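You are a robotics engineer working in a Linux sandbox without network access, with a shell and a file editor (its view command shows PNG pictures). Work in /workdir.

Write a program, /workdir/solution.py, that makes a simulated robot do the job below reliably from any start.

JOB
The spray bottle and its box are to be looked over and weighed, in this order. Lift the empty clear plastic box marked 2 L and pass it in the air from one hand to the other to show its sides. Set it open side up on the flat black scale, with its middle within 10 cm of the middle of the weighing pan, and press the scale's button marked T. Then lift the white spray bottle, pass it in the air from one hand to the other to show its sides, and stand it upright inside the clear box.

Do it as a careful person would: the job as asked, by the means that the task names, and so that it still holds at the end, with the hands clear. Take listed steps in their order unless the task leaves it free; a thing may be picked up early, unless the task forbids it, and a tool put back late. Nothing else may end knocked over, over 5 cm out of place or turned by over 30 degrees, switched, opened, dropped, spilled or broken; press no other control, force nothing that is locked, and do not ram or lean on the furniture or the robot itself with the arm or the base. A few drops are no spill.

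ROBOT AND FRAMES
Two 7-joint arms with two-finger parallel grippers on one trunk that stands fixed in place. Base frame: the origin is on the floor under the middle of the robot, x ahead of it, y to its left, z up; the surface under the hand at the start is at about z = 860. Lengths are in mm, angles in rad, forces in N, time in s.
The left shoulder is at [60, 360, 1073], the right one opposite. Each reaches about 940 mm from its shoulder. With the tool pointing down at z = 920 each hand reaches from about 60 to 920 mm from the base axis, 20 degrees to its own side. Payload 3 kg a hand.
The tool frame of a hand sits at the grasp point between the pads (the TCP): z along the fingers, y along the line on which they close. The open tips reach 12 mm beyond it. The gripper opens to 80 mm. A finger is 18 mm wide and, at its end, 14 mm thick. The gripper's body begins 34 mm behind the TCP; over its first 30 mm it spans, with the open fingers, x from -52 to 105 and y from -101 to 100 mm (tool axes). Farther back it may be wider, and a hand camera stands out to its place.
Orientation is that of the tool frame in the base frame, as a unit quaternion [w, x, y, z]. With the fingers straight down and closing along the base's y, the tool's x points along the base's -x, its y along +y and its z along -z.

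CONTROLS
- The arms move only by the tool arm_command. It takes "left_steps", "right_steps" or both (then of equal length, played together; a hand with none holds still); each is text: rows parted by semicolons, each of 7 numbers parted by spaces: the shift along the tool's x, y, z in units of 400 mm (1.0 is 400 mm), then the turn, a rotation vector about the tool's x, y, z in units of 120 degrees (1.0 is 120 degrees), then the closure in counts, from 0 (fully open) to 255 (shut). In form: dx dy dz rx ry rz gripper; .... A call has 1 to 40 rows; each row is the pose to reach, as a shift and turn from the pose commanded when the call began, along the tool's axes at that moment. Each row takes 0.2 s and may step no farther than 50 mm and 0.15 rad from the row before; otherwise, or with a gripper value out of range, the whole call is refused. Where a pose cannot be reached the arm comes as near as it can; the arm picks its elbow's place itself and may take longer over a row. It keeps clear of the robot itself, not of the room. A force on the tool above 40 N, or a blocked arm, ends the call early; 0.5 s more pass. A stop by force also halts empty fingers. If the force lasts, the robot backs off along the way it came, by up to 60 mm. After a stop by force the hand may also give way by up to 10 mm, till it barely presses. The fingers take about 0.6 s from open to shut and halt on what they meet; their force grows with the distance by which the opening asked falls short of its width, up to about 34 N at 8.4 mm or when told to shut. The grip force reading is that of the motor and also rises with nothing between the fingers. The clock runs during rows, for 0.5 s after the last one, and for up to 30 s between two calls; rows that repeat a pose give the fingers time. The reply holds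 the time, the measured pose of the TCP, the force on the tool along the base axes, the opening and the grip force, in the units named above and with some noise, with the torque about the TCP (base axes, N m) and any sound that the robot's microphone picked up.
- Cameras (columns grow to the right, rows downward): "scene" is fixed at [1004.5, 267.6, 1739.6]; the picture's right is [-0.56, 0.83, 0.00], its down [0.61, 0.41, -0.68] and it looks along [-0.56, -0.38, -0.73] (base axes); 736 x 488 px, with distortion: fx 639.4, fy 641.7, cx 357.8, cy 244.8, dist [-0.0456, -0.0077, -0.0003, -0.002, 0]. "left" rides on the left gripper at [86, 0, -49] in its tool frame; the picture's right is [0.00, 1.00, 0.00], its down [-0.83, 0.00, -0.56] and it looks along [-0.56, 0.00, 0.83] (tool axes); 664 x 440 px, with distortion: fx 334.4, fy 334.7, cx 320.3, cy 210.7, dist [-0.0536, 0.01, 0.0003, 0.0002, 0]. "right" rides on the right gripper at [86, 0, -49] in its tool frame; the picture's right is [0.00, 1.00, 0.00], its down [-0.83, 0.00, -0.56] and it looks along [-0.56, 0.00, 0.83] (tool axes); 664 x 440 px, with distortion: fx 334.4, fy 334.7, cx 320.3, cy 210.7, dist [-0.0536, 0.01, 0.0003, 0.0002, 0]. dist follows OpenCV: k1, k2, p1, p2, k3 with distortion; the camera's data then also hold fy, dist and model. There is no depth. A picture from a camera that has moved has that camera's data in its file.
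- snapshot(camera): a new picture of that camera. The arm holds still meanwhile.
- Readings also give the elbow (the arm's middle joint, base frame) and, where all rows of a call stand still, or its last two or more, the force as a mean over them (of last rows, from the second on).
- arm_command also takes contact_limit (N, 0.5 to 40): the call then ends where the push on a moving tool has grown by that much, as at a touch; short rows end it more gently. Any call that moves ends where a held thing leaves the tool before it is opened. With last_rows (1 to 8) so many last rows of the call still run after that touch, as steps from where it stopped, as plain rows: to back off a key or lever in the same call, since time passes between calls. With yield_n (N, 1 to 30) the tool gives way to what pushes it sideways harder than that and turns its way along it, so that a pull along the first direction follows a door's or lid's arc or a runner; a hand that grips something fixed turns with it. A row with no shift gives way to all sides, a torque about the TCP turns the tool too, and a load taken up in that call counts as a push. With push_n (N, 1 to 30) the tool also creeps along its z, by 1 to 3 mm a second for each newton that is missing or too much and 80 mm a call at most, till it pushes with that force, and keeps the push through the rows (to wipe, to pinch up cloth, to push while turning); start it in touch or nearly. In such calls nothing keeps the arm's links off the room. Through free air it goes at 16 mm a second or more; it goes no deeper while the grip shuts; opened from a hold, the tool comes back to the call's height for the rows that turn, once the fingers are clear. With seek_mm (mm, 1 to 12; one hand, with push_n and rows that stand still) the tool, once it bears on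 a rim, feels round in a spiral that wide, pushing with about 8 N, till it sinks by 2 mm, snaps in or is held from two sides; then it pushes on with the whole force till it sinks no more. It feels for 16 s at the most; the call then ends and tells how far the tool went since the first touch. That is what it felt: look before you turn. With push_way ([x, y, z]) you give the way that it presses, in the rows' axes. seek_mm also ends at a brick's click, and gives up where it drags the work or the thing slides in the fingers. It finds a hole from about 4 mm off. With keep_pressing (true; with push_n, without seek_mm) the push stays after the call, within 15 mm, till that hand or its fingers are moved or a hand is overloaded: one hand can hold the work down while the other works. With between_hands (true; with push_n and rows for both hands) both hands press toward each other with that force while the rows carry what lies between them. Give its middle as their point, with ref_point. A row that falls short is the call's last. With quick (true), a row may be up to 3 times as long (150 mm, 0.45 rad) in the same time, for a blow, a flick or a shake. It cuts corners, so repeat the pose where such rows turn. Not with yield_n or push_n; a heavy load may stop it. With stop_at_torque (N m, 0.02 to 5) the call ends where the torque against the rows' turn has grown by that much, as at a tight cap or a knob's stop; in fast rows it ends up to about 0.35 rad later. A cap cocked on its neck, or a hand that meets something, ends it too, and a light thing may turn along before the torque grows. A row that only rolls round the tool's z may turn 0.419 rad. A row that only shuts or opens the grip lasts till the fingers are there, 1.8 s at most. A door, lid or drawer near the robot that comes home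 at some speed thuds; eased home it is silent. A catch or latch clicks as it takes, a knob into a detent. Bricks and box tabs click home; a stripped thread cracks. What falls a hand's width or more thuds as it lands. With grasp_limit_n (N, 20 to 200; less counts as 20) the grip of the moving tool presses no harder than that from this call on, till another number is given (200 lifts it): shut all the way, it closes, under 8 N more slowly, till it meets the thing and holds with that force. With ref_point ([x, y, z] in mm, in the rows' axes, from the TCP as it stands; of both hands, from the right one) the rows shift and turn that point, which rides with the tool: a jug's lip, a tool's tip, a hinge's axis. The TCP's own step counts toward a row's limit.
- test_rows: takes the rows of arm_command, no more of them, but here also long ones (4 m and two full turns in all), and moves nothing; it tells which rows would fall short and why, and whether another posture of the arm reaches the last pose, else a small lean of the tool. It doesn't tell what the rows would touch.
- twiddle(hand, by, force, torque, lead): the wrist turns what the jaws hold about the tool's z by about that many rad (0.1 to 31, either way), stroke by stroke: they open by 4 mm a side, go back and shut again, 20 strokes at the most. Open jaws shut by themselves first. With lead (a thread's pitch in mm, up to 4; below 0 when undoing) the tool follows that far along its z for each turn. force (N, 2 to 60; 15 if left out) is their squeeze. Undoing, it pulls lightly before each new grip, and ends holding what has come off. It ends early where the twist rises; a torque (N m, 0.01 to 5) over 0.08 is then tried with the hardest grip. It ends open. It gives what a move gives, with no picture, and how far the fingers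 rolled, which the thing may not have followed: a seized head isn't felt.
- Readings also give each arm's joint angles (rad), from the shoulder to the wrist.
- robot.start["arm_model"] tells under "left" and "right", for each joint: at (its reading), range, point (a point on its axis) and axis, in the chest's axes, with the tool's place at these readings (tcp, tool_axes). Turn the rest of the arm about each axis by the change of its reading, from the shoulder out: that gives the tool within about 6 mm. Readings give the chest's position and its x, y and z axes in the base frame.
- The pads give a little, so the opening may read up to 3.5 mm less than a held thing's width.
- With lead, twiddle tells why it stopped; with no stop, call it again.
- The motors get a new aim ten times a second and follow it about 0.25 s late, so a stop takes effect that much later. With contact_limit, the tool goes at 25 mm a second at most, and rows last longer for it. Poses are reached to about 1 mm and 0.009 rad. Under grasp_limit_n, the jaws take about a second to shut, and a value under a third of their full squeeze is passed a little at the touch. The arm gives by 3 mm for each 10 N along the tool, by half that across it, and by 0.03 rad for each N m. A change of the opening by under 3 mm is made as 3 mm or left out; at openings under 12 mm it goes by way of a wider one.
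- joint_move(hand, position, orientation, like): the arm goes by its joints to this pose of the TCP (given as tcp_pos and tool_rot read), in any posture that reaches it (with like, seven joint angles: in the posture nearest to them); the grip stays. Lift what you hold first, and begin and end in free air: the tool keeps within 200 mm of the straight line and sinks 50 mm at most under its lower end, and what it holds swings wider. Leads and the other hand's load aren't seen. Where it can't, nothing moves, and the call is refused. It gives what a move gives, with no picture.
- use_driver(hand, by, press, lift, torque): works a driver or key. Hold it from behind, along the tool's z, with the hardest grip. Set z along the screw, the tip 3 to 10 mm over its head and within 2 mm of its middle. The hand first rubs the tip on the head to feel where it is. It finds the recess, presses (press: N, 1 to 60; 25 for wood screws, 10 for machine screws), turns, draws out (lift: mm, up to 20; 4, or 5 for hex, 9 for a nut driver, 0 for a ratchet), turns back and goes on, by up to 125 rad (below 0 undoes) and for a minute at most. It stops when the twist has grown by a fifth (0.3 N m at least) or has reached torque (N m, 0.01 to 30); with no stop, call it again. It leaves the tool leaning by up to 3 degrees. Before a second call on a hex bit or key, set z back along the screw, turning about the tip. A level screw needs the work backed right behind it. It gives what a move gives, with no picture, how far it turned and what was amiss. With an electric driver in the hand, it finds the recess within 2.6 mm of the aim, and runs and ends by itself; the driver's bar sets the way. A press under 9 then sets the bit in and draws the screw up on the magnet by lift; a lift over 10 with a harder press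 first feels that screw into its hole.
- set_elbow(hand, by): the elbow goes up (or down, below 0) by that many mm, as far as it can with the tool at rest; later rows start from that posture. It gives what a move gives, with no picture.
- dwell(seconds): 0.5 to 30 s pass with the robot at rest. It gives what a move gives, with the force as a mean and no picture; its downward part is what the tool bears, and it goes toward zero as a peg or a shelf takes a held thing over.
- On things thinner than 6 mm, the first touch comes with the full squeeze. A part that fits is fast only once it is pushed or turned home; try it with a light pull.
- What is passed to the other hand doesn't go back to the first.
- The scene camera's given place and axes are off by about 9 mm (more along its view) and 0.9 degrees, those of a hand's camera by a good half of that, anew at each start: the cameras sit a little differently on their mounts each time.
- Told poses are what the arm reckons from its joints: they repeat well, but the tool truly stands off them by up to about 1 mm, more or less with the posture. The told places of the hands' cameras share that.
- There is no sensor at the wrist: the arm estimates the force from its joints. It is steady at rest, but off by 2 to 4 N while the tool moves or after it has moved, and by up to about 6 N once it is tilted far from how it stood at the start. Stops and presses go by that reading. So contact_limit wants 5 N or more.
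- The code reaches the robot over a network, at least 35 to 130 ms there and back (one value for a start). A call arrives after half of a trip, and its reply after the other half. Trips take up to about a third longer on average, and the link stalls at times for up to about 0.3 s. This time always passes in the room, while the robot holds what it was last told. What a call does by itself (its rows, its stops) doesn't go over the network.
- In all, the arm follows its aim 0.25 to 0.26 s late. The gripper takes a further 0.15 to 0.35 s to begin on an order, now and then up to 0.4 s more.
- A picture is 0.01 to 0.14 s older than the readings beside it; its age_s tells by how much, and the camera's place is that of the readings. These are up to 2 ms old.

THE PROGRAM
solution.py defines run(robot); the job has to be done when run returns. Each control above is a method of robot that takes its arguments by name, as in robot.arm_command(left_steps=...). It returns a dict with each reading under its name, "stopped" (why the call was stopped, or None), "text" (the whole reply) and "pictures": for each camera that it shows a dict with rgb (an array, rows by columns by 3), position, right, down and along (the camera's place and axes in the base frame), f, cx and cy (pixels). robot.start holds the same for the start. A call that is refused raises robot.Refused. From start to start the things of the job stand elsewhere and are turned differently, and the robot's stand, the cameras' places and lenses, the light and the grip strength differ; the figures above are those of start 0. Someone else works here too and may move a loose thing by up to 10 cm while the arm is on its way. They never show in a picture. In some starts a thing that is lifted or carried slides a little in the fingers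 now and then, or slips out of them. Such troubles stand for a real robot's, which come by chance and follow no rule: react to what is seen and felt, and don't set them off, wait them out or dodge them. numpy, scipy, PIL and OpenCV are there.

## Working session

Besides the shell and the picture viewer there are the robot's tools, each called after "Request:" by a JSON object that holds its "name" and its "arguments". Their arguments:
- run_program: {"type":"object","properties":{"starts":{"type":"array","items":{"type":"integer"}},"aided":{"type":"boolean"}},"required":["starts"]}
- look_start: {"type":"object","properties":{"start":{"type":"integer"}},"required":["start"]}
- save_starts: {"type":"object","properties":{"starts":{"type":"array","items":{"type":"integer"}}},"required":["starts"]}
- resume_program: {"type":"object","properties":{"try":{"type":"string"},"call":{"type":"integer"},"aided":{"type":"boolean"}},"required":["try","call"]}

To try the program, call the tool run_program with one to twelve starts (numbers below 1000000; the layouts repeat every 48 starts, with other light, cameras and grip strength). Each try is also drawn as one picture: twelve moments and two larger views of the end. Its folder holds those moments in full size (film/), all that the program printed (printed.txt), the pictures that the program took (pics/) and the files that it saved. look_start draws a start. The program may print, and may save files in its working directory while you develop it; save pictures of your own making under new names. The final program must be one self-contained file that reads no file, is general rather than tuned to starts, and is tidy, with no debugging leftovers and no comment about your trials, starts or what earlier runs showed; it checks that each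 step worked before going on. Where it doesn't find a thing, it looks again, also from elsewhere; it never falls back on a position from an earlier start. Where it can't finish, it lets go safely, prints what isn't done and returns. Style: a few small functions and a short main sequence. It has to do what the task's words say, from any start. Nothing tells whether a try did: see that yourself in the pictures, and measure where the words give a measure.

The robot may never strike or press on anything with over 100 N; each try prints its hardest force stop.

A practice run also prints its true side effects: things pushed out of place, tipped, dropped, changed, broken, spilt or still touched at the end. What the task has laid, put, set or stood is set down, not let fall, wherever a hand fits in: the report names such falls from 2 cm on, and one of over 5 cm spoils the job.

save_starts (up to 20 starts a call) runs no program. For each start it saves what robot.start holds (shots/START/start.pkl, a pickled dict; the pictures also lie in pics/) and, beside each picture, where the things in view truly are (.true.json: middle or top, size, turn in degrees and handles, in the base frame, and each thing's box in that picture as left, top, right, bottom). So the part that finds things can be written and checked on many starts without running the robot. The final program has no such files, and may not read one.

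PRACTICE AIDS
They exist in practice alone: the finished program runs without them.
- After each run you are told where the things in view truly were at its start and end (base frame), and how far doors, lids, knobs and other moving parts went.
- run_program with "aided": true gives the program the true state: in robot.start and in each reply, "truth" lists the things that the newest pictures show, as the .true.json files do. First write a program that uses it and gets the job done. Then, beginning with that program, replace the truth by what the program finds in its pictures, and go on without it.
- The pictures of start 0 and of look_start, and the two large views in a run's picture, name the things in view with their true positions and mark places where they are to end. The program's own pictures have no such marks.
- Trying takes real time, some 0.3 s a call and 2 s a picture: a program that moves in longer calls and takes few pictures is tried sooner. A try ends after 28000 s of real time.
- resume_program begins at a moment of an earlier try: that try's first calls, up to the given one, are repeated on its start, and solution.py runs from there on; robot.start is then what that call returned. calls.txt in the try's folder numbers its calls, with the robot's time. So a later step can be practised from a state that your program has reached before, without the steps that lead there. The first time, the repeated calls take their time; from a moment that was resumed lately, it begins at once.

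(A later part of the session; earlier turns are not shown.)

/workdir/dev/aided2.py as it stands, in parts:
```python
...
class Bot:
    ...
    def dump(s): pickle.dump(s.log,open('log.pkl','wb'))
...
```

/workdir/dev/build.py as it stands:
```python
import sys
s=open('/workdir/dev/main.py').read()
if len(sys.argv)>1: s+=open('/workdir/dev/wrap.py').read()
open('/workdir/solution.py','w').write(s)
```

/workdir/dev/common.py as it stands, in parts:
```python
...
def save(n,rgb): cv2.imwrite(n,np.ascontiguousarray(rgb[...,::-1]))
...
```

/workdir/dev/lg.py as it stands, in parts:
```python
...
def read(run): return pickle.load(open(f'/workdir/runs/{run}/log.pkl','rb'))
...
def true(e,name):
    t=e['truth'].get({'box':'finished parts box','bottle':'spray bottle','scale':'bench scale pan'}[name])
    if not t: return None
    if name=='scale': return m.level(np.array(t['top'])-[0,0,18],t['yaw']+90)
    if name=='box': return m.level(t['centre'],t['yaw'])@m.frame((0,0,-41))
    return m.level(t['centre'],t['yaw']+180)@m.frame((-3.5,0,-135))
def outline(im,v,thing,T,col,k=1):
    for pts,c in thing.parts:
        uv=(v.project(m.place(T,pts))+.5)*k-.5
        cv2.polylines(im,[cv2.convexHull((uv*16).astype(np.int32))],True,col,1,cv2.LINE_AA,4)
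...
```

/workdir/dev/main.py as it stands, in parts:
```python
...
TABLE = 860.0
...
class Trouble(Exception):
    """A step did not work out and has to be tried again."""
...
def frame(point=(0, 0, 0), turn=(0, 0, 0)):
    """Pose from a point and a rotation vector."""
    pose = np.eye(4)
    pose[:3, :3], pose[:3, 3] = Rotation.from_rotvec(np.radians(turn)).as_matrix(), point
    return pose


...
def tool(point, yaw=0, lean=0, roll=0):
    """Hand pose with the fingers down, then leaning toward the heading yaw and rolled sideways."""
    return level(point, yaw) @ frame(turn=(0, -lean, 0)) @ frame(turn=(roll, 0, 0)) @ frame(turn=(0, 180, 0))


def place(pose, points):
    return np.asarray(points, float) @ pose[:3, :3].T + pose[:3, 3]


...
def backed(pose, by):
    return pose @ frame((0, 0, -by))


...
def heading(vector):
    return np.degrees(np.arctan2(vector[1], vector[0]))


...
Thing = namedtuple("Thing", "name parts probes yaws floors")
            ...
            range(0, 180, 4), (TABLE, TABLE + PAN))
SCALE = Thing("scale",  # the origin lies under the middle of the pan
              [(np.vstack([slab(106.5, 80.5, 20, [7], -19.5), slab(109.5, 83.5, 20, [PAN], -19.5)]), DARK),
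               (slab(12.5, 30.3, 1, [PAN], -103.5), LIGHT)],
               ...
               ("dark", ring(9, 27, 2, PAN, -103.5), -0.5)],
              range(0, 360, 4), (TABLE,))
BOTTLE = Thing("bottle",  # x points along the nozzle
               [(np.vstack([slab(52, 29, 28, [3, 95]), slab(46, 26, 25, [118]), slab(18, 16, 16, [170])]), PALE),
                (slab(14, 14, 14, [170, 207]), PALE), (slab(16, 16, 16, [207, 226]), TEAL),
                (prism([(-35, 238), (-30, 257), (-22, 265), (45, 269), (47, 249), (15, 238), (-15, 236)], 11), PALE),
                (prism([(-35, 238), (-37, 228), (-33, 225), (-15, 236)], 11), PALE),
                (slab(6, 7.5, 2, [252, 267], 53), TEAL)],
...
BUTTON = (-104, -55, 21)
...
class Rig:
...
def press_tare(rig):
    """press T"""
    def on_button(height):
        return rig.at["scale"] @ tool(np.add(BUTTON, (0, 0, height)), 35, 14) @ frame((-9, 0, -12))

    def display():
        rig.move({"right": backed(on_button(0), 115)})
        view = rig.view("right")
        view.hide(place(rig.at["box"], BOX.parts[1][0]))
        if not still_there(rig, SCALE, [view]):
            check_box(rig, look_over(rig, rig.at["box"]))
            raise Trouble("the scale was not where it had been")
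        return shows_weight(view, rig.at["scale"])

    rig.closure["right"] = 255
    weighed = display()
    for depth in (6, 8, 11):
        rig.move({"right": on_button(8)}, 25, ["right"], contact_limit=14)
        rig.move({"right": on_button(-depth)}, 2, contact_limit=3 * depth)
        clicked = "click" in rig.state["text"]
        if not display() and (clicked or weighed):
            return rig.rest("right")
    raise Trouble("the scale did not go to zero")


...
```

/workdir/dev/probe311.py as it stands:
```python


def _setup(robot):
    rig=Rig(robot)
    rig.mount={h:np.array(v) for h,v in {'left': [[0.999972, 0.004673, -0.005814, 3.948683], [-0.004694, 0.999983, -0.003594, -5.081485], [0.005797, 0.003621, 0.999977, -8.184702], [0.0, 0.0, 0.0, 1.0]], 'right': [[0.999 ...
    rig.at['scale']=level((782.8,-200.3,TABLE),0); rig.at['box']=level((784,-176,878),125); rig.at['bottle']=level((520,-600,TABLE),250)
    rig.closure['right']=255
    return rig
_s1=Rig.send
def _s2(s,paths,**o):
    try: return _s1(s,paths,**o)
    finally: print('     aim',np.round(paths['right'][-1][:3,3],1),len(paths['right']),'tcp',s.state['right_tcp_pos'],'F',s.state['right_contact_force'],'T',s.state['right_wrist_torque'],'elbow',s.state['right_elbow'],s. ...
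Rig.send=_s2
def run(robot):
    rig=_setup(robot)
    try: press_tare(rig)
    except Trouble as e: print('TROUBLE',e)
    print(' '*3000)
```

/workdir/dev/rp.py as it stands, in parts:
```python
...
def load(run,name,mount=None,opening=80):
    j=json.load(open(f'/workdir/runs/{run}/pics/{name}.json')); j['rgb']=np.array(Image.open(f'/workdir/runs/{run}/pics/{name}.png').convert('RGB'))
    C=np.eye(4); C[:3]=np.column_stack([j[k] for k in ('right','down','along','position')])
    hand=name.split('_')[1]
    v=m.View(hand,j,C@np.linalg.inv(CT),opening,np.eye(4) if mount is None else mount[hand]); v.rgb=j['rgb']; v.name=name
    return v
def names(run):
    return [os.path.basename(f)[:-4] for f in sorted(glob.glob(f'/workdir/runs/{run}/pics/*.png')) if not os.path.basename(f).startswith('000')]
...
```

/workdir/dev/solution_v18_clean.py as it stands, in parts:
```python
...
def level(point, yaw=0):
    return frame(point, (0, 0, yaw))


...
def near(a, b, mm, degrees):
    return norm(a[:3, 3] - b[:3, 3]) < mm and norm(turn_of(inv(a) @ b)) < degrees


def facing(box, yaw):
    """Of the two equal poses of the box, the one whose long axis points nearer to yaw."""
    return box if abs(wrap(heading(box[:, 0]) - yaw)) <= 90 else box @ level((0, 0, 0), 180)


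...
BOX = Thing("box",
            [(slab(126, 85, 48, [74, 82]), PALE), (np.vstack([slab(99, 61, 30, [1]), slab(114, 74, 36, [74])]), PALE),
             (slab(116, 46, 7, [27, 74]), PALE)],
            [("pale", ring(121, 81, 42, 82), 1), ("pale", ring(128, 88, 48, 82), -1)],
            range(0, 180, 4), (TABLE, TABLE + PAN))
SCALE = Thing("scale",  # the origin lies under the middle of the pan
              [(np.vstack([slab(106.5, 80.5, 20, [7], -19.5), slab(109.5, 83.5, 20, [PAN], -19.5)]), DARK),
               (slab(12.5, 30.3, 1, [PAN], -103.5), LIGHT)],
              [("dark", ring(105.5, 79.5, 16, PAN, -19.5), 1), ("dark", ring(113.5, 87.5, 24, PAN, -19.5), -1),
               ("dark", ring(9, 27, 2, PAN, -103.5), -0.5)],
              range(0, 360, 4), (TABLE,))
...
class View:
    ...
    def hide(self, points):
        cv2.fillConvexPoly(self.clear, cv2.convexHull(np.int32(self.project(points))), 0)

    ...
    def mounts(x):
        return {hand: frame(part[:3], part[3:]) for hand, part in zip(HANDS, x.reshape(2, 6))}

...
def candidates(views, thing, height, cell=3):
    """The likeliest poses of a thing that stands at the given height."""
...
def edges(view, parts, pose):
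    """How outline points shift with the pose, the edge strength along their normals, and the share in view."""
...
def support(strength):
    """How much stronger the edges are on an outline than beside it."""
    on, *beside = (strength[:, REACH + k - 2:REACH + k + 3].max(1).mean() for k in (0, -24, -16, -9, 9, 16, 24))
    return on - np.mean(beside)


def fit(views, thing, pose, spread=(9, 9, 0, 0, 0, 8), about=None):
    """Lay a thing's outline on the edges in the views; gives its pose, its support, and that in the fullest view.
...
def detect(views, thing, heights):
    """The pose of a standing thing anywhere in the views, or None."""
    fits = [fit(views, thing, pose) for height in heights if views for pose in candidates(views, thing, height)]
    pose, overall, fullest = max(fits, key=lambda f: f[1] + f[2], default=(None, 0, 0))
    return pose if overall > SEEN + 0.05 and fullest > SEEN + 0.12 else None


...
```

```bash
cd /workdir && python3 - <<'EOF'
s=open('dev/main.py').read()
old='''    def on_button(height):
        return rig.at["scale"] @ tool(np.add(BUTTON, (0, 0, height)), 35, 14) @ frame((-9, 0, -12))
'''
new='''    def on_button(height):  # square to the box's long side, with the gripper's body leaning away from the rim
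        point = place(rig.at["scale"], np.add(BUTTON, (0, 0, height)))
        return tool(point, heading(rig.at["box"][:, 0]) - 90, 22) @ frame((-9, 0, -12))
'''
assert old in s; s=s.replace(old,new)
old='''    rig.closure["right"] = 255
    weighed = display()
'''
new='''    if place(inv(rig.at["box"]) @ rig.at["scale"], BUTTON)[1] < 122:
        rig.done.discard(set_box)
        raise Trouble("the box leaves no room for the hand at the button")
    rig.closure["right"] = 255
    weighed = display()
'''
assert old in s; s=s.replace(old,new)
open('dev/main.py','w').write(s)
EOF
cp dev/main.py dev/main_v19.py; awk 'length>120' dev/main.py
cat > /tmp/ikb.py <<'EOF'
import sys,glob,json; sys.path.insert(0,'/workdir/dev')
import numpy as np, main as m, ik
print(ik.am['range'])
P=set()
for f in glob.glob('/workdir/shots/*/pics/*scene.true.json'):
    t=json.load(open(f)); t=t if isinstance(t,list) else t.get('things',t)
    for e in t:
        if e['name']=='bench scale pan': P.add((e['top'][0],e['top'][1],e['yaw']))
P=np.array(sorted(P)); print(len(P),P.min(0),P.max(0))
for x in (P[:,0].min(),P[:,0].max()):
  for y in (P[:,1].min(),P[:,1].max()):
    for yaw in (23,35,47):
        G=m.tool(np.add((x,y,860),m.BUTTON),yaw,22)@m.frame((-9,0,-12))
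        print(x,y,yaw,ik.ik(G),ik.ik(m.backed(G,115)))
EOF
python3 /tmp/ikb.py
sed -i "s/rig.at\['box'\]=level((784,-176,878),125)/rig.at['box']=level((777,-176,878),124)/" dev/probe311.py
python3 dev/build.py dev && cat dev/probe311.py >> solution.py
```

```text
[[-2.86234, 2.86234], [-1.72788, 1.72788], [-2.86234, 2.86234], [0.10472, 3.03687], [-2.86234, 2.86234], [-0.57596, 3.12414], [-3.64774, 2.07694]]
9 [ 733. -200.  -90.] [ 833. -100.  -90.]
733.0 -200.0 23 (array([-0.06,  0.29,  0.25,  2.35,  0.13,  0.13, -0.37]), np.float64(0.0)) (array([-0.08, -0.06,  0.25,  2.46,  0.27,  0.37, -0.46]), np.float64(0.0))
733.0 -200.0 35 (array([-0.04,  0.29,  0.25,  2.32,  0.43,  0.2 , -0.84]), np.float64(0.0)) (array([-0.1 , -0.04,  0.25,  2.42,  0.42,  0.45, -0.81]), np.float64(0.0))
733.0 -200.0 47 (array([-0.05,  0.3 ,  0.25,  2.29,  0.55,  0.3 , -1.15]), np.float64(0.0)) (array([-0.14, -0.01,  0.25,  2.36,  0.49,  0.55, -1.1 ]), np.float64(0.0))
733.0 -100.0 23 (array([ 0.06,  0.36,  0.25,  2.26, -0.26,  0.16,  0.13]), np.float64(0.0)) (array([ 0.09,  0.01,  0.25,  2.39,  0.05,  0.36, -0.11]), np.float64(0.0))
733.0 -100.0 35 (array([ 0.1 ,  0.35,  0.25,  2.26,  0.13,  0.18, -0.42]), np.float64(0.0)) (array([ 0.08,  0.02,  0.25,  2.37,  0.26,  0.4 , -0.51]), np.float64(0.0))
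733.0 -100.0 47 (array([ 0.11,  0.35,  0.25,  2.23,  0.38,  0.25, -0.85]), np.float64(0.0)) (array([ 0.05,  0.04,  0.25,  2.32,  0.4 ,  0.48, -0.84]), np.float64(0.0))
833.0 -200.0 23 (array([-0.1 ,  0.52,  0.25,  1.98, -0.04,  0.29, -0.26]), np.float64(0.0)) (array([-0.11,  0.21,  0.25,  2.12,  0.12,  0.45, -0.37]), np.float64(0.0))
833.0 -200.0 35 (array([-0.09,  0.52,  0.25,  1.96,  0.18,  0.34, -0.66]), np.float64(0.0)) (array([-0.13,  0.23,  0.25,  2.07,  0.26,  0.52, -0.71]), np.float64(0.0))
833.0 -200.0 47 (array([-0.09,  0.53,  0.25,  1.92,  0.3 ,  0.43, -0.97]), np.float64(0.0)) (array([-0.16,  0.26,  0.25,  2.01,  0.34,  0.62, -0.99]), np.float64(0.0))
833.0 -100.0 23 (array([ 0.05,  0.57,  0.25,  1.89, -0.23,  0.32,  0.03]), np.float64(0.0)) (array([ 0.04,  0.27,  0.25,  2.04, -0.04,  0.46, -0.1 ]), np.float64(0.0))
833.0 -100.0 35 (array([ 0.05,  0.57,  0.25,  1.88,  0.  ,  0.34, -0.37]), np.float64(0.0)) (array([ 0.03,  0.28,  0.25,  2.02,  0.13,  0.49, -0.46]), np.float64(0.0))
833.0 -100.0 47 (array([ 0.05,  0.58,  0.25,  1.86,  0.18,  0.4 , -0.73]), np.float64(0.0)) (array([ 0.01,  0.3 ,  0.25,  1.97,  0.25,  0.57, -0.78]), np.float64(0.0))
```

Request:
{"name": "resume_program", "arguments": {"try": "072_start311", "call": 98, "aided": true}}

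```text
start 311: the program ran to its end; ended at 242 s after 8 calls; force stops 0; side effects: none; picture: runs/075_start311/film.png
truly, at the start (base frame, mm): finished parts box middle [471.0, 106.0, 901.0], turned 164.0 degrees; bench scale pan top [783.0, -200.0, 878.0], turned -90.0 degrees; bench scale tare button middle [679.0, -255.0, 879.0], slid to -0.0 (shut 0.0, open 2.0); spray bottle middle [588.0, -348.0, 995.0], turned 95.0 degrees; tray top [471.0, 106.0, 864.0], turned 164.0 degrees; spray bottle trigger middle [591.0, -385.0, 1085.0], turned to -0.0 degrees (shut 0.0, open 20.0); filament scrap middle [683.0, -328.0, 861.0], turned -60.0 degrees; thick printed peg middle [655.0, 55.0, 875.0], turned -90.0 degrees; printer file button middle [752.0, -494.0, 889.0], slid to -0.0 (shut 0.0, open 2.0); printed peg middle [670.0, 105.0, 875.0], turned -90.0 degrees; printer heat button middle [752.0, -526.0, 889.0], slid to -0.0 (shut 0.0, open 2.0); printer print button middle [752.0, -558.0, 889.0], slid to -0.0 (shut 0.0, open 2.0); index card middle [680.0, 235.0, 861.0], turned -94.0 degrees; print head middle [891.0, -501.0, 1080.0], slid to 90.0 (shut 0.0, open 100.0); printed hook middle [681.0, -16.0, 864.0], turned -140.0 degrees; printer power switch middle [751.0, -598.0, 888.0], turned to -11.0 degrees (shut -11.0, open 11.0)
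truly, at the end (base frame, mm): finished parts box middle [777.0, -176.0, 919.0], turned -56.0 degrees; bench scale pan top [783.0, -200.0, 878.0], turned -90.0 degrees; bench scale tare button middle [679.0, -255.0, 879.0], slid to -0.0 (shut 0.0, open 2.0); spray bottle middle [521.0, -604.0, 995.0], turned 70.0 degrees; tray top [777.0, -176.0, 882.0], turned -56.0 degrees; spray bottle trigger middle [508.0, -639.0, 1085.0], turned to -0.0 degrees (shut 0.0, open 20.0)
truly, parts that move: bench scale tare button slides from 0 (shut) to 2 (open) mm: -0 at the start, -0 to 2 on the way, -0 at the end; spray bottle trigger turns from 0 (shut) to 20 (open) degrees: -0 at the start, -0 to -0 on the way, -0 at the end; printer file button slides from 0 (shut) to 2 (open) mm: -0 at the start, -0 to -0 on the way, -0 at the end; printer heat button slides from 0 (shut) to 2 (open) mm: -0 at the start, -0 to -0 on the way, -0 at the end; printer print button slides from 0 (shut) to 2 (open) mm: -0 at the start, -0 to -0 on the way, -0 at the end; print head slides from 0 (shut) to 100 (open) mm: 90 at the start, 90 to 90 on the way, 90 at the end; printer power switch turns from -11 (shut) to 11 (open) degrees: -11 at the start, -11 to -11 on the way, -11 at the end; print bed slides from -32 (shut) to 32 (open) mm: 0 at the start, 0 to 0 on the way, 0 at the end
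```

```bash
cd /workdir && cp dev/solution_v18_clean.py solution.py; cat runs/075_start311/printed.txt | cut -c1-230
```

```text
STEP press_tare
  r 226.8 [ 647 -277 1002] e1/0.3 Fz 0.0 op 0.0 q -0.0 0.1 0.2 2.3 0.3 0.5 -0.7  
     aim [ 646.3 -277.2 1002.1] 6 tcp [646.8, -276.8, 1002.3] F [-0.6, 2.2, 0.0] T [-0.12, -0.17, -0.19] elbow [171.1, -349.9, 1380.1] None
FIT v0 scale (783 -200 860 y0 t0.0) -> (781 -206 860 y-4 t0.0) q0.53/0.26 true [783.0, -200.0, 878.0] ERR [-2.2 -5.6  0. ]
  r 231.7 [ 678 -251  904] e1/0.2 Fz 0.2 op 0.0 q 0.0 0.4 0.2 2.2 0.3 0.3 -0.7 14 
     aim [ 676.8 -252.   903.5] 9 tcp [677.5, -251.2, 903.7] F [0.3, 2.7, 0.2] T [-0.07, 0.06, 0.04] elbow [249.9, -344.2, 1338.1] None
  r 234.7 [ 677 -251  893] e4/0.3 Fz 9.7 op 0.0 q 0.0 0.4 0.2 2.2 0.4 0.2 -0.8 18 
  HEARD : click
     aim [ 676.8 -252.   889.5] 12 tcp [677.2, -251.3, 893.2] F [-2.2, 1.8, 9.7] T [0.04, 0.18, 0.03] elbow [256.1, -344.0, 1334.0] None
  r 236.6 [ 641 -277  998] e4/0.3 Fz -1.7 op 0.0 q -0.0 0.1 0.2 2.3 0.3 0.5 -0.7  
     aim [ 641.1 -276.1 1002.1] 7 tcp [641.2, -276.7, 998.2] F [-0.3, 1.5, -1.7] T [-0.07, -0.17, -0.22] elbow [168.0, -350.0, 1381.0] None
FIT v1 scale (781 -206 860 y-4 t0.0) -> (780 -205 860 y-3 t0.0) q0.55/0.27 true [783.0, -200.0, 878.0] ERR [-2.7 -5.2  0. ]
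  r 239.5 [ 642 -277 1270] e1/0.2 Fz 0.4 op 0.0 q -0.1 -0.1 0.1 1.8 0.2 1.1 -0.6  
     aim [ 641.2 -276.7 1270. ] 11 tcp [642.3, -277.3, 1270.3] F [-0.6, 0.8, 0.4] T [0.02, -0.15, 0.0] elbow [105.2, -351.1, 1395.8] None
  r 242.0 [ 440 -371 1301] e1/0.3 Fz -1.0 op 80.2 q -0.2 -0.5 0.1 2.0 0.1 1.7 -0.1  
     aim [ 440. -370. 1300.] 10 tcp [440.1, -371.1, 1300.8] F [0.2, 1.1, -1.0] T [0.17, 0.02, -0.05] elbow [-21.9, -337.0, 1388.0] None
                                                                                                                                                                                                                                      
```

```bash
cd /workdir && cat dev/lg.py | head -50; ls runs/075_start311 runs/075_start311/pics
```

```text
import sys; sys.path.insert(0,'/workdir/dev')
import pickle, numpy as np, cv2, main as m
from common import sheet, save
TH={'box':m.BOX,'bottle':m.BOTTLE,'scale':m.SCALE}
def read(run): return pickle.load(open(f'/workdir/runs/{run}/log.pkl','rb'))
def view(e): return m.View(e['hand'],e['pic'],e['tcp'],e['opening'],e['mount'])
def true(e,name):
    t=e['truth'].get({'box':'finished parts box','bottle':'spray bottle','scale':'bench scale pan'}[name])
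    if not t: return None
    if name=='scale': return m.level(np.array(t['top'])-[0,0,18],t['yaw']+90)
    if name=='box': return m.level(t['centre'],t['yaw'])@m.frame((0,0,-41))
    return m.level(t['centre'],t['yaw']+180)@m.frame((-3.5,0,-135))
def outline(im,v,thing,T,col,k=1):
    for pts,c in thing.parts:
        uv=(v.project(m.place(T,pts))+.5)*k-.5
        cv2.polylines(im,[cv2.convexHull((uv*16).astype(np.int32))],True,col,1,cv2.LINE_AA,4)
def show(e,n,fits=True):
    v=view(e); im=e['pic']['rgb'].copy()
    if fits:
        for name in {f[0] for f in e['fits']}:
            f=max((f for f in e['fits'] if f[0]==name),key=lambda f:f[3]); outline(im,v,TH[name],f[2],(255,0,0))
    cv2.putText(im,'v%s'%n,(5,28),0,.9,(255,0,255),2); return im
if __name__=='__main__':
    L=read(sys.argv[1]); ns=[int(a) for a in sys.argv[2:]]
    save('/workdir/out/a.png',sheet([show(L[n],n) for n in ns],min(3,len(ns)),.9 if len(ns)>2 else 1.2))
runs/075_start311:
calls.txt
film
film.png
pics
printed.txt
solution.py

runs/075_start311/pics:
126_right.json
126_right.png
128_right.json
128_right.png
132_right.json
132_right.png
```

```bash
cd /workdir && cat > /tmp/o311.py <<'EOF'
import sys; sys.path.insert(0,'/workdir/dev')
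import numpy as np, cv2, main as m, rp, time
from lg import outline
from PIL import Image
mt=rp.mounts('072_start311')
v=rp.load('075_start311','128_right',mt,0)
box=m.level((777,-176,878),124); v.hide(m.place(box,m.BOX.parts[1][0]))
T=m.level((782.8,-200.3,860),0)
t=time.process_time(); p,b,_=m.fit([v],m.SCALE,T); print(p[:3,3],m.heading(p[:,0]),b,time.process_time()-t)
for sp in ((3,3,0,0,0,2),(5,5,0,0,0,4)):
    q,b,_=m.fit([v],m.SCALE,T,sp); print(sp,q[:3,3],m.heading(q[:,0]),b)
im=cv2.resize(v.rgb,None,fx=2,fy=2,interpolation=cv2.INTER_CUBIC)
outline(im,v,m.SCALE,p,(255,0,0),2); outline(im,v,m.SCALE,T,(0,255,0),2)
im[cv2.resize(v.clear,None,fx=2,fy=2)<.5]//=2
Image.fromarray(im).save('/workdir/out/a.png')
EOF
python3 /tmp/o311.py
```

```text
[ 780.79799719 -205.59383648  860.00000937] -3.5046501779796033 0.5347630242128576 0.09135926699999997
(3, 3, 0, 0, 0, 2) [ 781.01554789 -205.19326706  859.99999958] -3.335471009705847 0.5403734875901858
(5, 5, 0, 0, 0, 4) [ 780.76081947 -205.48588934  859.99999655] -3.4727049029253245 0.5396773984231948
```

View /workdir/out/a.png

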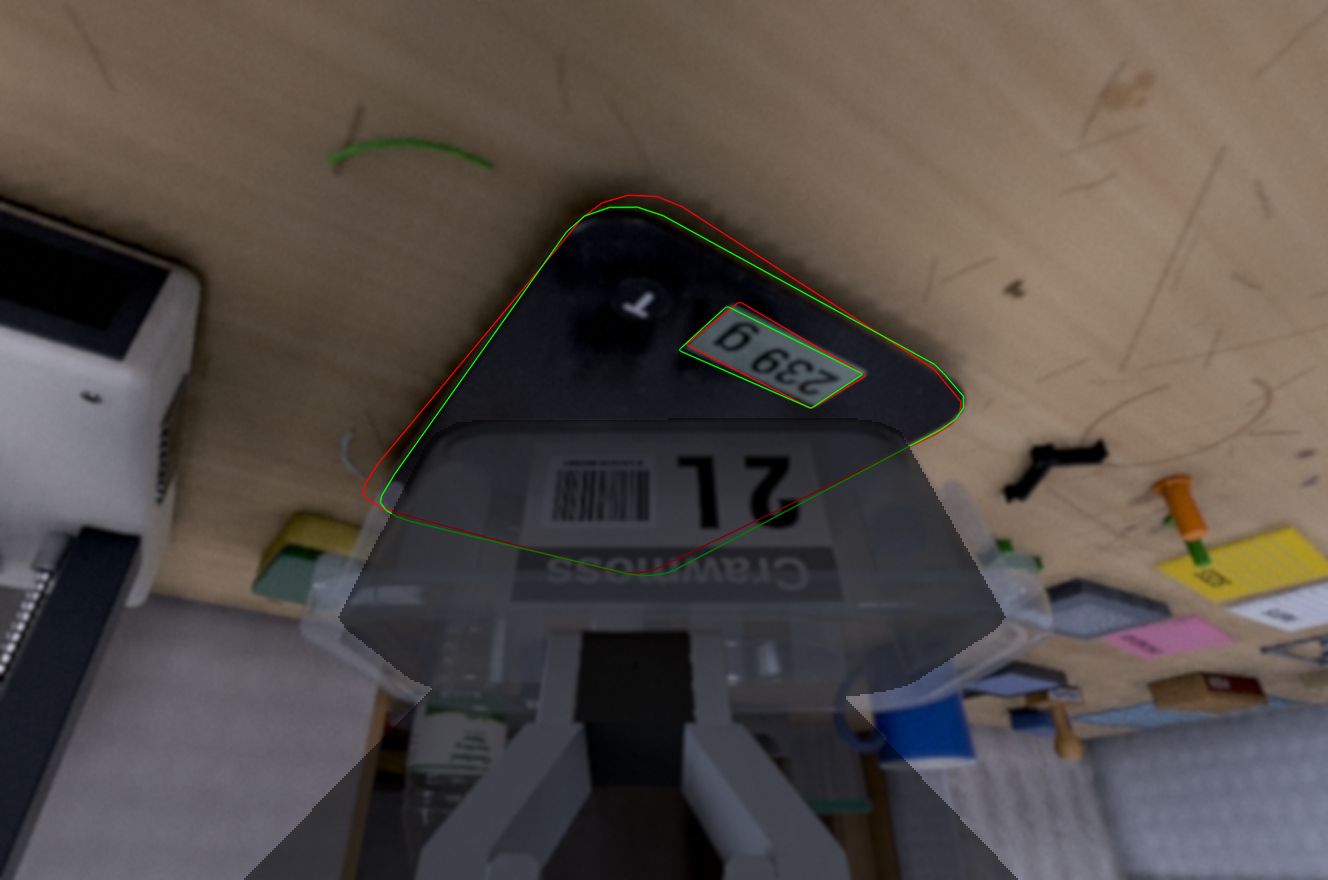

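```bash
cd /workdir && cat > /tmp/all_disp.py <<'EOF'
import sys,glob,os,json; sys.path.insert(0,'/workdir/dev')
import numpy as np, cv2, main as m, rp
from multiprocessing import Pool
def one(run):
    try:
        ns=rp.names(run); disp=[]
        for n in ns:
            if not n.endswith('right'): continue
            j=json.load(open(f'/workdir/runs/{run}/pics/{n}.json'))
            if j['position'][2]<1090 and j['position'][0]>480: disp.append(n)
        if not disp: return []
        mt=rp.mounts(run); vs=[rp.load(run,n,mt) for n in ns[:8]]
        sc=m.detect(vs,m.SCALE,(m.TABLE,))
        T=m.level((733+50*round((sc[0,3]-733)/50),50*round(sc[1,3]/50),860),0)
        out=[]
        for n in disp[:2]:
            v=rp.load(run,n,mt,0); v.hide(m.place(T@m.level((5,28,18),125),m.BOX.parts[1][0]))
            p,b,_=m.fit([v],m.SCALE,sc)
            b0=m.support(m.edges(v,m.SCALE.parts,sc)[1])
            e=lambda q:np.linalg.norm(m.place(q,m.BUTTON)-m.place(T,m.BUTTON))
            out.append((run,n,e(sc),b0,e(p),b,m.heading(p[:,0]),float(v.rgb.mean())))
        return out
    except Exception as ex: return []
if __name__=='__main__':
    runs=[os.path.basename(d) for k in sys.argv[1:] for d in sorted(glob.glob(f'/workdir/runs/{k}_*'))]
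    R=[r for o in Pool(6).map(one,runs) for r in o]
    a=np.array([r[2:] for r in R]); print(len(R),'survey err',np.percentile(a[:,0],[50,90,100]),'close err',np.percentile(a[:,2],[50,90,100]))
    print('support drop max',np.sort(a[:,1]-a[:,3])[-5:])
    for r in sorted(R,key=lambda r:-r[4])[:10]: print(r[0],r[1],np.round(r[2:],2))
EOF
nproc; ls runs | cut -c1-3 | uniq -c | tail -22; timeout 570 python3 /tmp/all_disp.py 065 066 067 068 071 072
```

```text
2
      1 054
      1 055
      3 056
      1 057
      1 058
      2 059
      1 060
      1 061
     12 062
     12 063
      1 064
      1 065
      1 066
      4 067
     12 068
      1 069
      1 070
     10 071
     12 072
      1 073
      1 074
      1 075
74 survey err [  1.07202169   2.26111051 246.16750588] close err [  1.6494529    2.77040216 246.86988629]
support drop max [0.00904784 0.0107866  0.01906161 0.09968991 0.11853534]
068_start300 086_right [246.17   0.72 246.87   0.71 179.33 118.27]
068_start300 091_right [246.17   0.73 246.78   0.73 179.52 120.7 ]
072_start311 128_right [  1.55   0.66   4.57   0.56  -3.27 132.82]
072_start315 096_right [  0.4    0.62   2.99   0.74  -0.25 119.49]
071_start303 100_right [ 1.1700e+00  5.8000e-01  2.9600e+00  7.1000e-01 -5.0000e-02  1.3705e+02]
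072_start315 091_right [  0.4    0.59   2.87   0.7   -0.21 121.42]
068_start308 089_right [  0.85   0.62   2.81   0.71  -0.25 138.39]
071_start303 095_right [ 1.1700e+00  5.5000e-01  2.7900e+00  6.6000e-01 -7.0000e-02  1.3491e+02]
071_start214 092_right [  1.45   0.75   2.73   0.76  -0.63 140.79]
071_start214 087_right [  1.45   0.73   2.64   0.73  -0.63 148.1 ]
```

```bash
cd /workdir && cat runs/068_start300/printed.txt; ls runs/068_start300/pics | grep png | tr '\n' ' '; python3 - <<'EOF'
import sys; sys.path.insert(0,'/workdir/dev')
import numpy as np, main as m, rp, cv2
from lg import outline
from PIL import Image
run='068_start300'; mt=rp.mounts(run); ns=rp.names(run); vs=[rp.load(run,n,mt) for n in ns[:8]]
for p in m.candidates(vs,m.SCALE,m.TABLE):
    q,a,b=m.fit(vs,m.SCALE,p); print(np.round(q[:3,3]),round(m.heading(q[:,0])),round(a,3),round(b,3))
sc=m.detect(vs,m.SCALE,(m.TABLE,))
ims=[]
for v in (vs[3],rp.load(run,'086_right',mt,0)):
    im=v.rgb.copy(); outline(im,v,m.SCALE,sc,(255,0,0)); ims.append(im)
Image.fromarray(np.hstack(ims)).save('/workdir/out/a.png')
EOF
```

```text
Done: the bottle stands in the tared box on the scale.
000_left.png 000_right.png 000_scene.png 005_left.png 006_right.png 008_left.png 009_right.png 012_left.png 013_right.png 015_left.png 016_right.png 019_right.png 021_right.png 023_right.png 027_right.png 029_right.png 037_right.png 041_right.png 044_right.png 046_right.png 050_left.png 058_right.png 070_left.png 077_left.png 082_left.png 086_right.png 091_right.png 096_right.png 099_right.png 101_right.png 104_right.png 107_right.png 112_left.png 124_right.png 126_right.png 129_right.png 136_right.png [ 833. -149.  860.] 0 0.624 0.529
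[ 795. -149.  860.] 180 0.599 0.555
[ 789. -144.  860.] -90 0.26 0.152
[ 791. -151.  860.] 92 0.264 0.202
```

View /workdir/out/a.png

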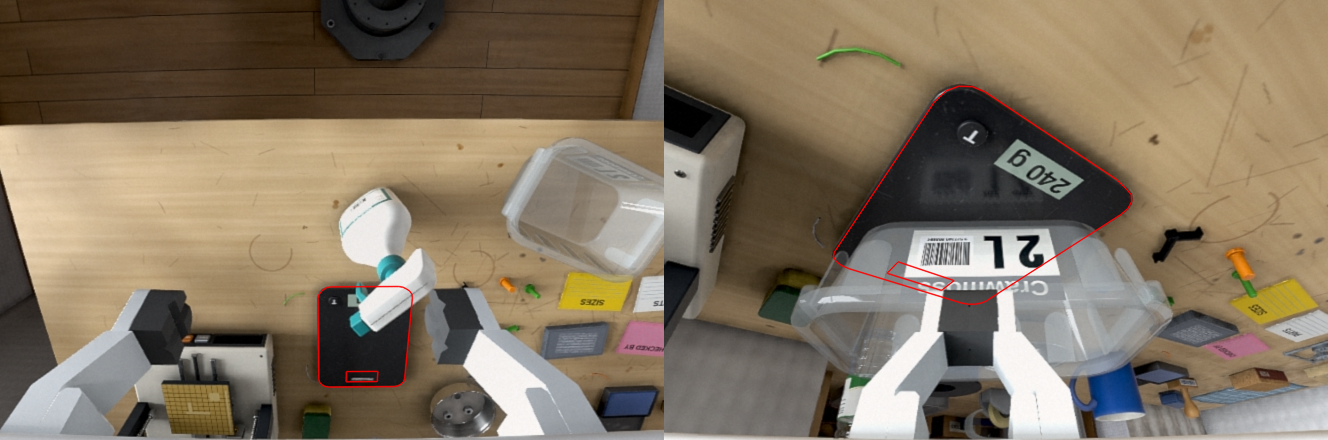

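```bash
cd /workdir
cat > /tmp/margins.py <<'EOF'
import os; os.environ['OMP_NUM_THREADS']='1'; os.environ['OPENBLAS_NUM_THREADS']='1'
import sys,glob,json,pickle; sys.path.insert(0,'/workdir/dev')
import numpy as np, cv2, main as m, rp
cv2.setNumThreads(1)
from multiprocessing import Pool
def one(run):
    try:
        ns=rp.names(run)
        if len(ns)<8 or int(ns[0][:3])>8: return None
        mt=rp.mounts(run); vs=[rp.load(run,n,mt) for n in ns[:8]]
        out={}
        for th in (m.SCALE,m.BOX,m.BOTTLE):
            fs=sorted([m.fit(vs,th,p) for p in m.candidates(vs,th,m.TABLE)],key=lambda f:-f[1]-f[2])
            b=fs[0]
            same=lambda p: m.near(m.facing(p,m.heading(b[0][:,0])) if th is m.BOX else p,b[0],20,20)
            r=next((f for f in fs if not same(f[0])),(np.eye(4),0,0))
            out[th.name]=(b[0],b[1],b[2],r[0],r[1],r[2])
        return run,out
    except Exception as ex: print(run,ex); return None
if __name__=='__main__':
    seen={}
    for d in sorted(glob.glob('/workdir/runs/0*_start*')):
        r=os.path.basename(d)
        if int(r[:3])>=30 and len(glob.glob(d+'/pics/*.png'))>20 and os.path.exists(d+'/pics/005_left.png'): seen[r.split('start')[1]]=r
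    print(len(seen),flush=True)
    R=[r for r in Pool(2).map(one,list(seen.values()),1) if r]
    pickle.dump(R,open('/workdir/out/margins.pkl','wb'))
    for name in ('scale','box','bottle'):
        rows=sorted(((o[name][1]+o[name][2]-o[name][4]-o[name][5],run,o[name]) for run,o in R),key=lambda r:r[0])
        print(name,len(rows),'min overall %.2f min fullest %.2f'%(min(r[2][1] for r in rows),min(r[2][2] for r in rows)))
        for mg,run,f in rows[:7]: print('  %.3f'%mg,run,np.round(f[0][:2,3]),round(m.heading(f[0][:,0])),'%.2f/%.2f'%f[1:3],'| rival',np.round(f[3][:2,3]),round(m.heading(f[3][:,0])),'%.2f/%.2f'%f[4:6])
EOF
python3 /tmp/margins.py
```

```text
78
scale 78 min overall 0.57 min fullest 0.53
  0.001 068_start300 [ 795. -149.] 180 0.60/0.56 | rival [ 833. -149.] 0 0.62/0.53
  0.019 062_start279 [ 835. -150.] 0 0.62/0.53 | rival [ 796. -150.] 180 0.60/0.53
  0.021 071_start252 [ 832. -150.] 0 0.63/0.58 | rival [ 793. -150.] -180 0.60/0.58
  0.073 052_start262 [783. -98.] 0 0.57/0.63 | rival [744. -98.] -180 0.56/0.56
  0.075 071_start284 [ 783. -150.] 0 0.61/0.56 | rival [ 744. -150.] 180 0.56/0.53
  0.075 048_start241 [784. -99.] 0 0.62/0.65 | rival [ 746. -100.] -180 0.58/0.61
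  0.086 071_start214 [783. -98.] 0 0.60/0.64 | rival [745. -98.] 180 0.58/0.58
box 78 min overall 0.58 min fullest 0.63
  0.645 068_start306 [517. 160.] 95 0.62/0.65 | rival [480. 118.] -178 0.31/0.31
  0.692 052_start268 [582. 276.] 85 0.62/0.68 | rival [538. 239.] -5 0.30/0.30
  0.693 072_start320 [498. 348.] 114 0.60/0.65 | rival [ 836. -444.] 78 0.24/0.32
  0.695 036_start227 [569. 344.] 88 0.64/0.69 | rival [609. 304.] 0 0.28/0.34
  0.698 071_start278 [532. 135.] 92 0.64/0.70 | rival [574.  97.] 2 0.28/0.35
  0.703 052_start269 [557.  76.] 105 0.60/0.65 | rival [529.  27.] 15 0.29/0.25
  0.705 062_start274 [472. 138.] 117 0.62/0.66 | rival [419. 154.] 29 0.26/0.31
bottle 78 min overall 0.65 min fullest 0.57
  0.265 072_start313 [613. -80.] 101 0.70/0.57 | rival [613. -79.] -83 0.50/0.50
  0.328 068_start304 [ 547. -105.] -95 0.69/0.75 | rival [ 547. -107.] 89 0.54/0.57
  0.336 071_start287 [368.  79.] 140 0.74/0.59 | rival [367.  80.] -43 0.57/0.43
  0.363 035_start218 [511. -33.] 68 0.72/0.83 | rival [511. -32.] -112 0.59/0.60
  0.391 068_start309 [ 580. -269.] 55 0.69/0.76 | rival [ 581. -267.] -122 0.44/0.62
  0.423 049_start251 [ 527. -306.] -140 0.71/0.80 | rival [ 526. -307.] 45 0.49/0.60
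  0.425 052_start263 [ 589. -346.] -85 0.75/0.76 | rival [ 590. -349.] 102 0.52/0.57
```

```bash
cd /workdir && python3 - <<'EOF'
s=open('dev/main.py').read()
old='''SCALE = Thing("scale",  # the origin lies under the middle of the pan
'''
new='''SCALE = Thing("scale",  # the origin lies under the middle of the pan; the end with the display faces the robot
'''
assert old in s; s=s.replace(old,new)
old='''              range(0, 360, 4), (TABLE,))
BOTTLE'''
new='''              range(-88, 90, 4), (TABLE,))
BOTTLE'''
assert old in s; s=s.replace(old,new)
open('dev/main.py','w').write(s)
EOF
cp dev/main.py dev/main_v19.py; awk 'length>120' dev/main.py; diff dev/main_v18.py dev/main_v19.py
python3 dev/build.py && cp solution.py dev/solution_v19_clean.py && md5sum solution.py && python3 -m pyflakes solution.py 2>&1 | head -3
python3 - <<'EOF'
import sys; sys.path.insert(0,'/workdir/dev')
import numpy as np, main as m, rp
for run in ('068_start300','062_start279','071_start252'):
    mt=rp.mounts(run); vs=[rp.load(run,n,mt) for n in rp.names(run)[:8]]
    print(run,[(np.round(q[:2,3]).tolist(),round(m.heading(q[:,0])),round(a+b,2)) for q,a,b in (m.fit(vs,m.SCALE,p) for p in m.candidates(vs,m.SCALE,m.TABLE))])
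EOF
```

```text
133c133
< SCALE = Thing("scale",  # the origin lies under the middle of the pan
---
> SCALE = Thing("scale",  # the origin lies under the middle of the pan; the end with the display faces the robot
138c138
<               range(0, 360, 4), (TABLE,))
---
>               range(-88, 90, 4), (TABLE,))
755,756c755,757
<     def on_button(height):
<         return rig.at["scale"] @ tool(np.add(BUTTON, (0, 0, height)), 35, 14) @ frame((-9, 0, -12))
---
>     def on_button(height):  # square to the box's long side, with the gripper's body leaning away from the rim
>         point = place(rig.at["scale"], np.add(BUTTON, (0, 0, height)))
>         return tool(point, heading(rig.at["box"][:, 0]) - 90, 22) @ frame((-9, 0, -12))
766a768,770
>     if place(inv(rig.at["box"]) @ rig.at["scale"], BUTTON)[1] < 122:
>         rig.done.discard(set_box)
>         raise Trouble("the box leaves no room for the hand at the button")
a5a50d23f48f2dcce020e512a457c167  solution.py
python3.13: No module named pyflakes
068_start300 [([833.0, -149.0], 0, np.float64(1.15)), ([789.0, -144.0], -90, np.float64(0.41)), ([789.0, -145.0], 92, np.float64(0.43)), ([743.0, -348.0], -90, np.float64(0.38))]
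062_start279 [([835.0, -150.0], 0, np.float64(1.15)), ([790.0, -144.0], -90, np.float64(0.43)), ([790.0, -147.0], 92, np.float64(0.4)), ([834.0, -149.0], 0, np.float64(1.15))]
071_start252 [([832.0, -150.0], 0, np.float64(1.21)), ([788.0, -145.0], -90, np.float64(0.45)), ([789.0, -146.0], 92, np.float64(0.42)), ([832.0, -149.0], 0, np.float64(1.21))]
```

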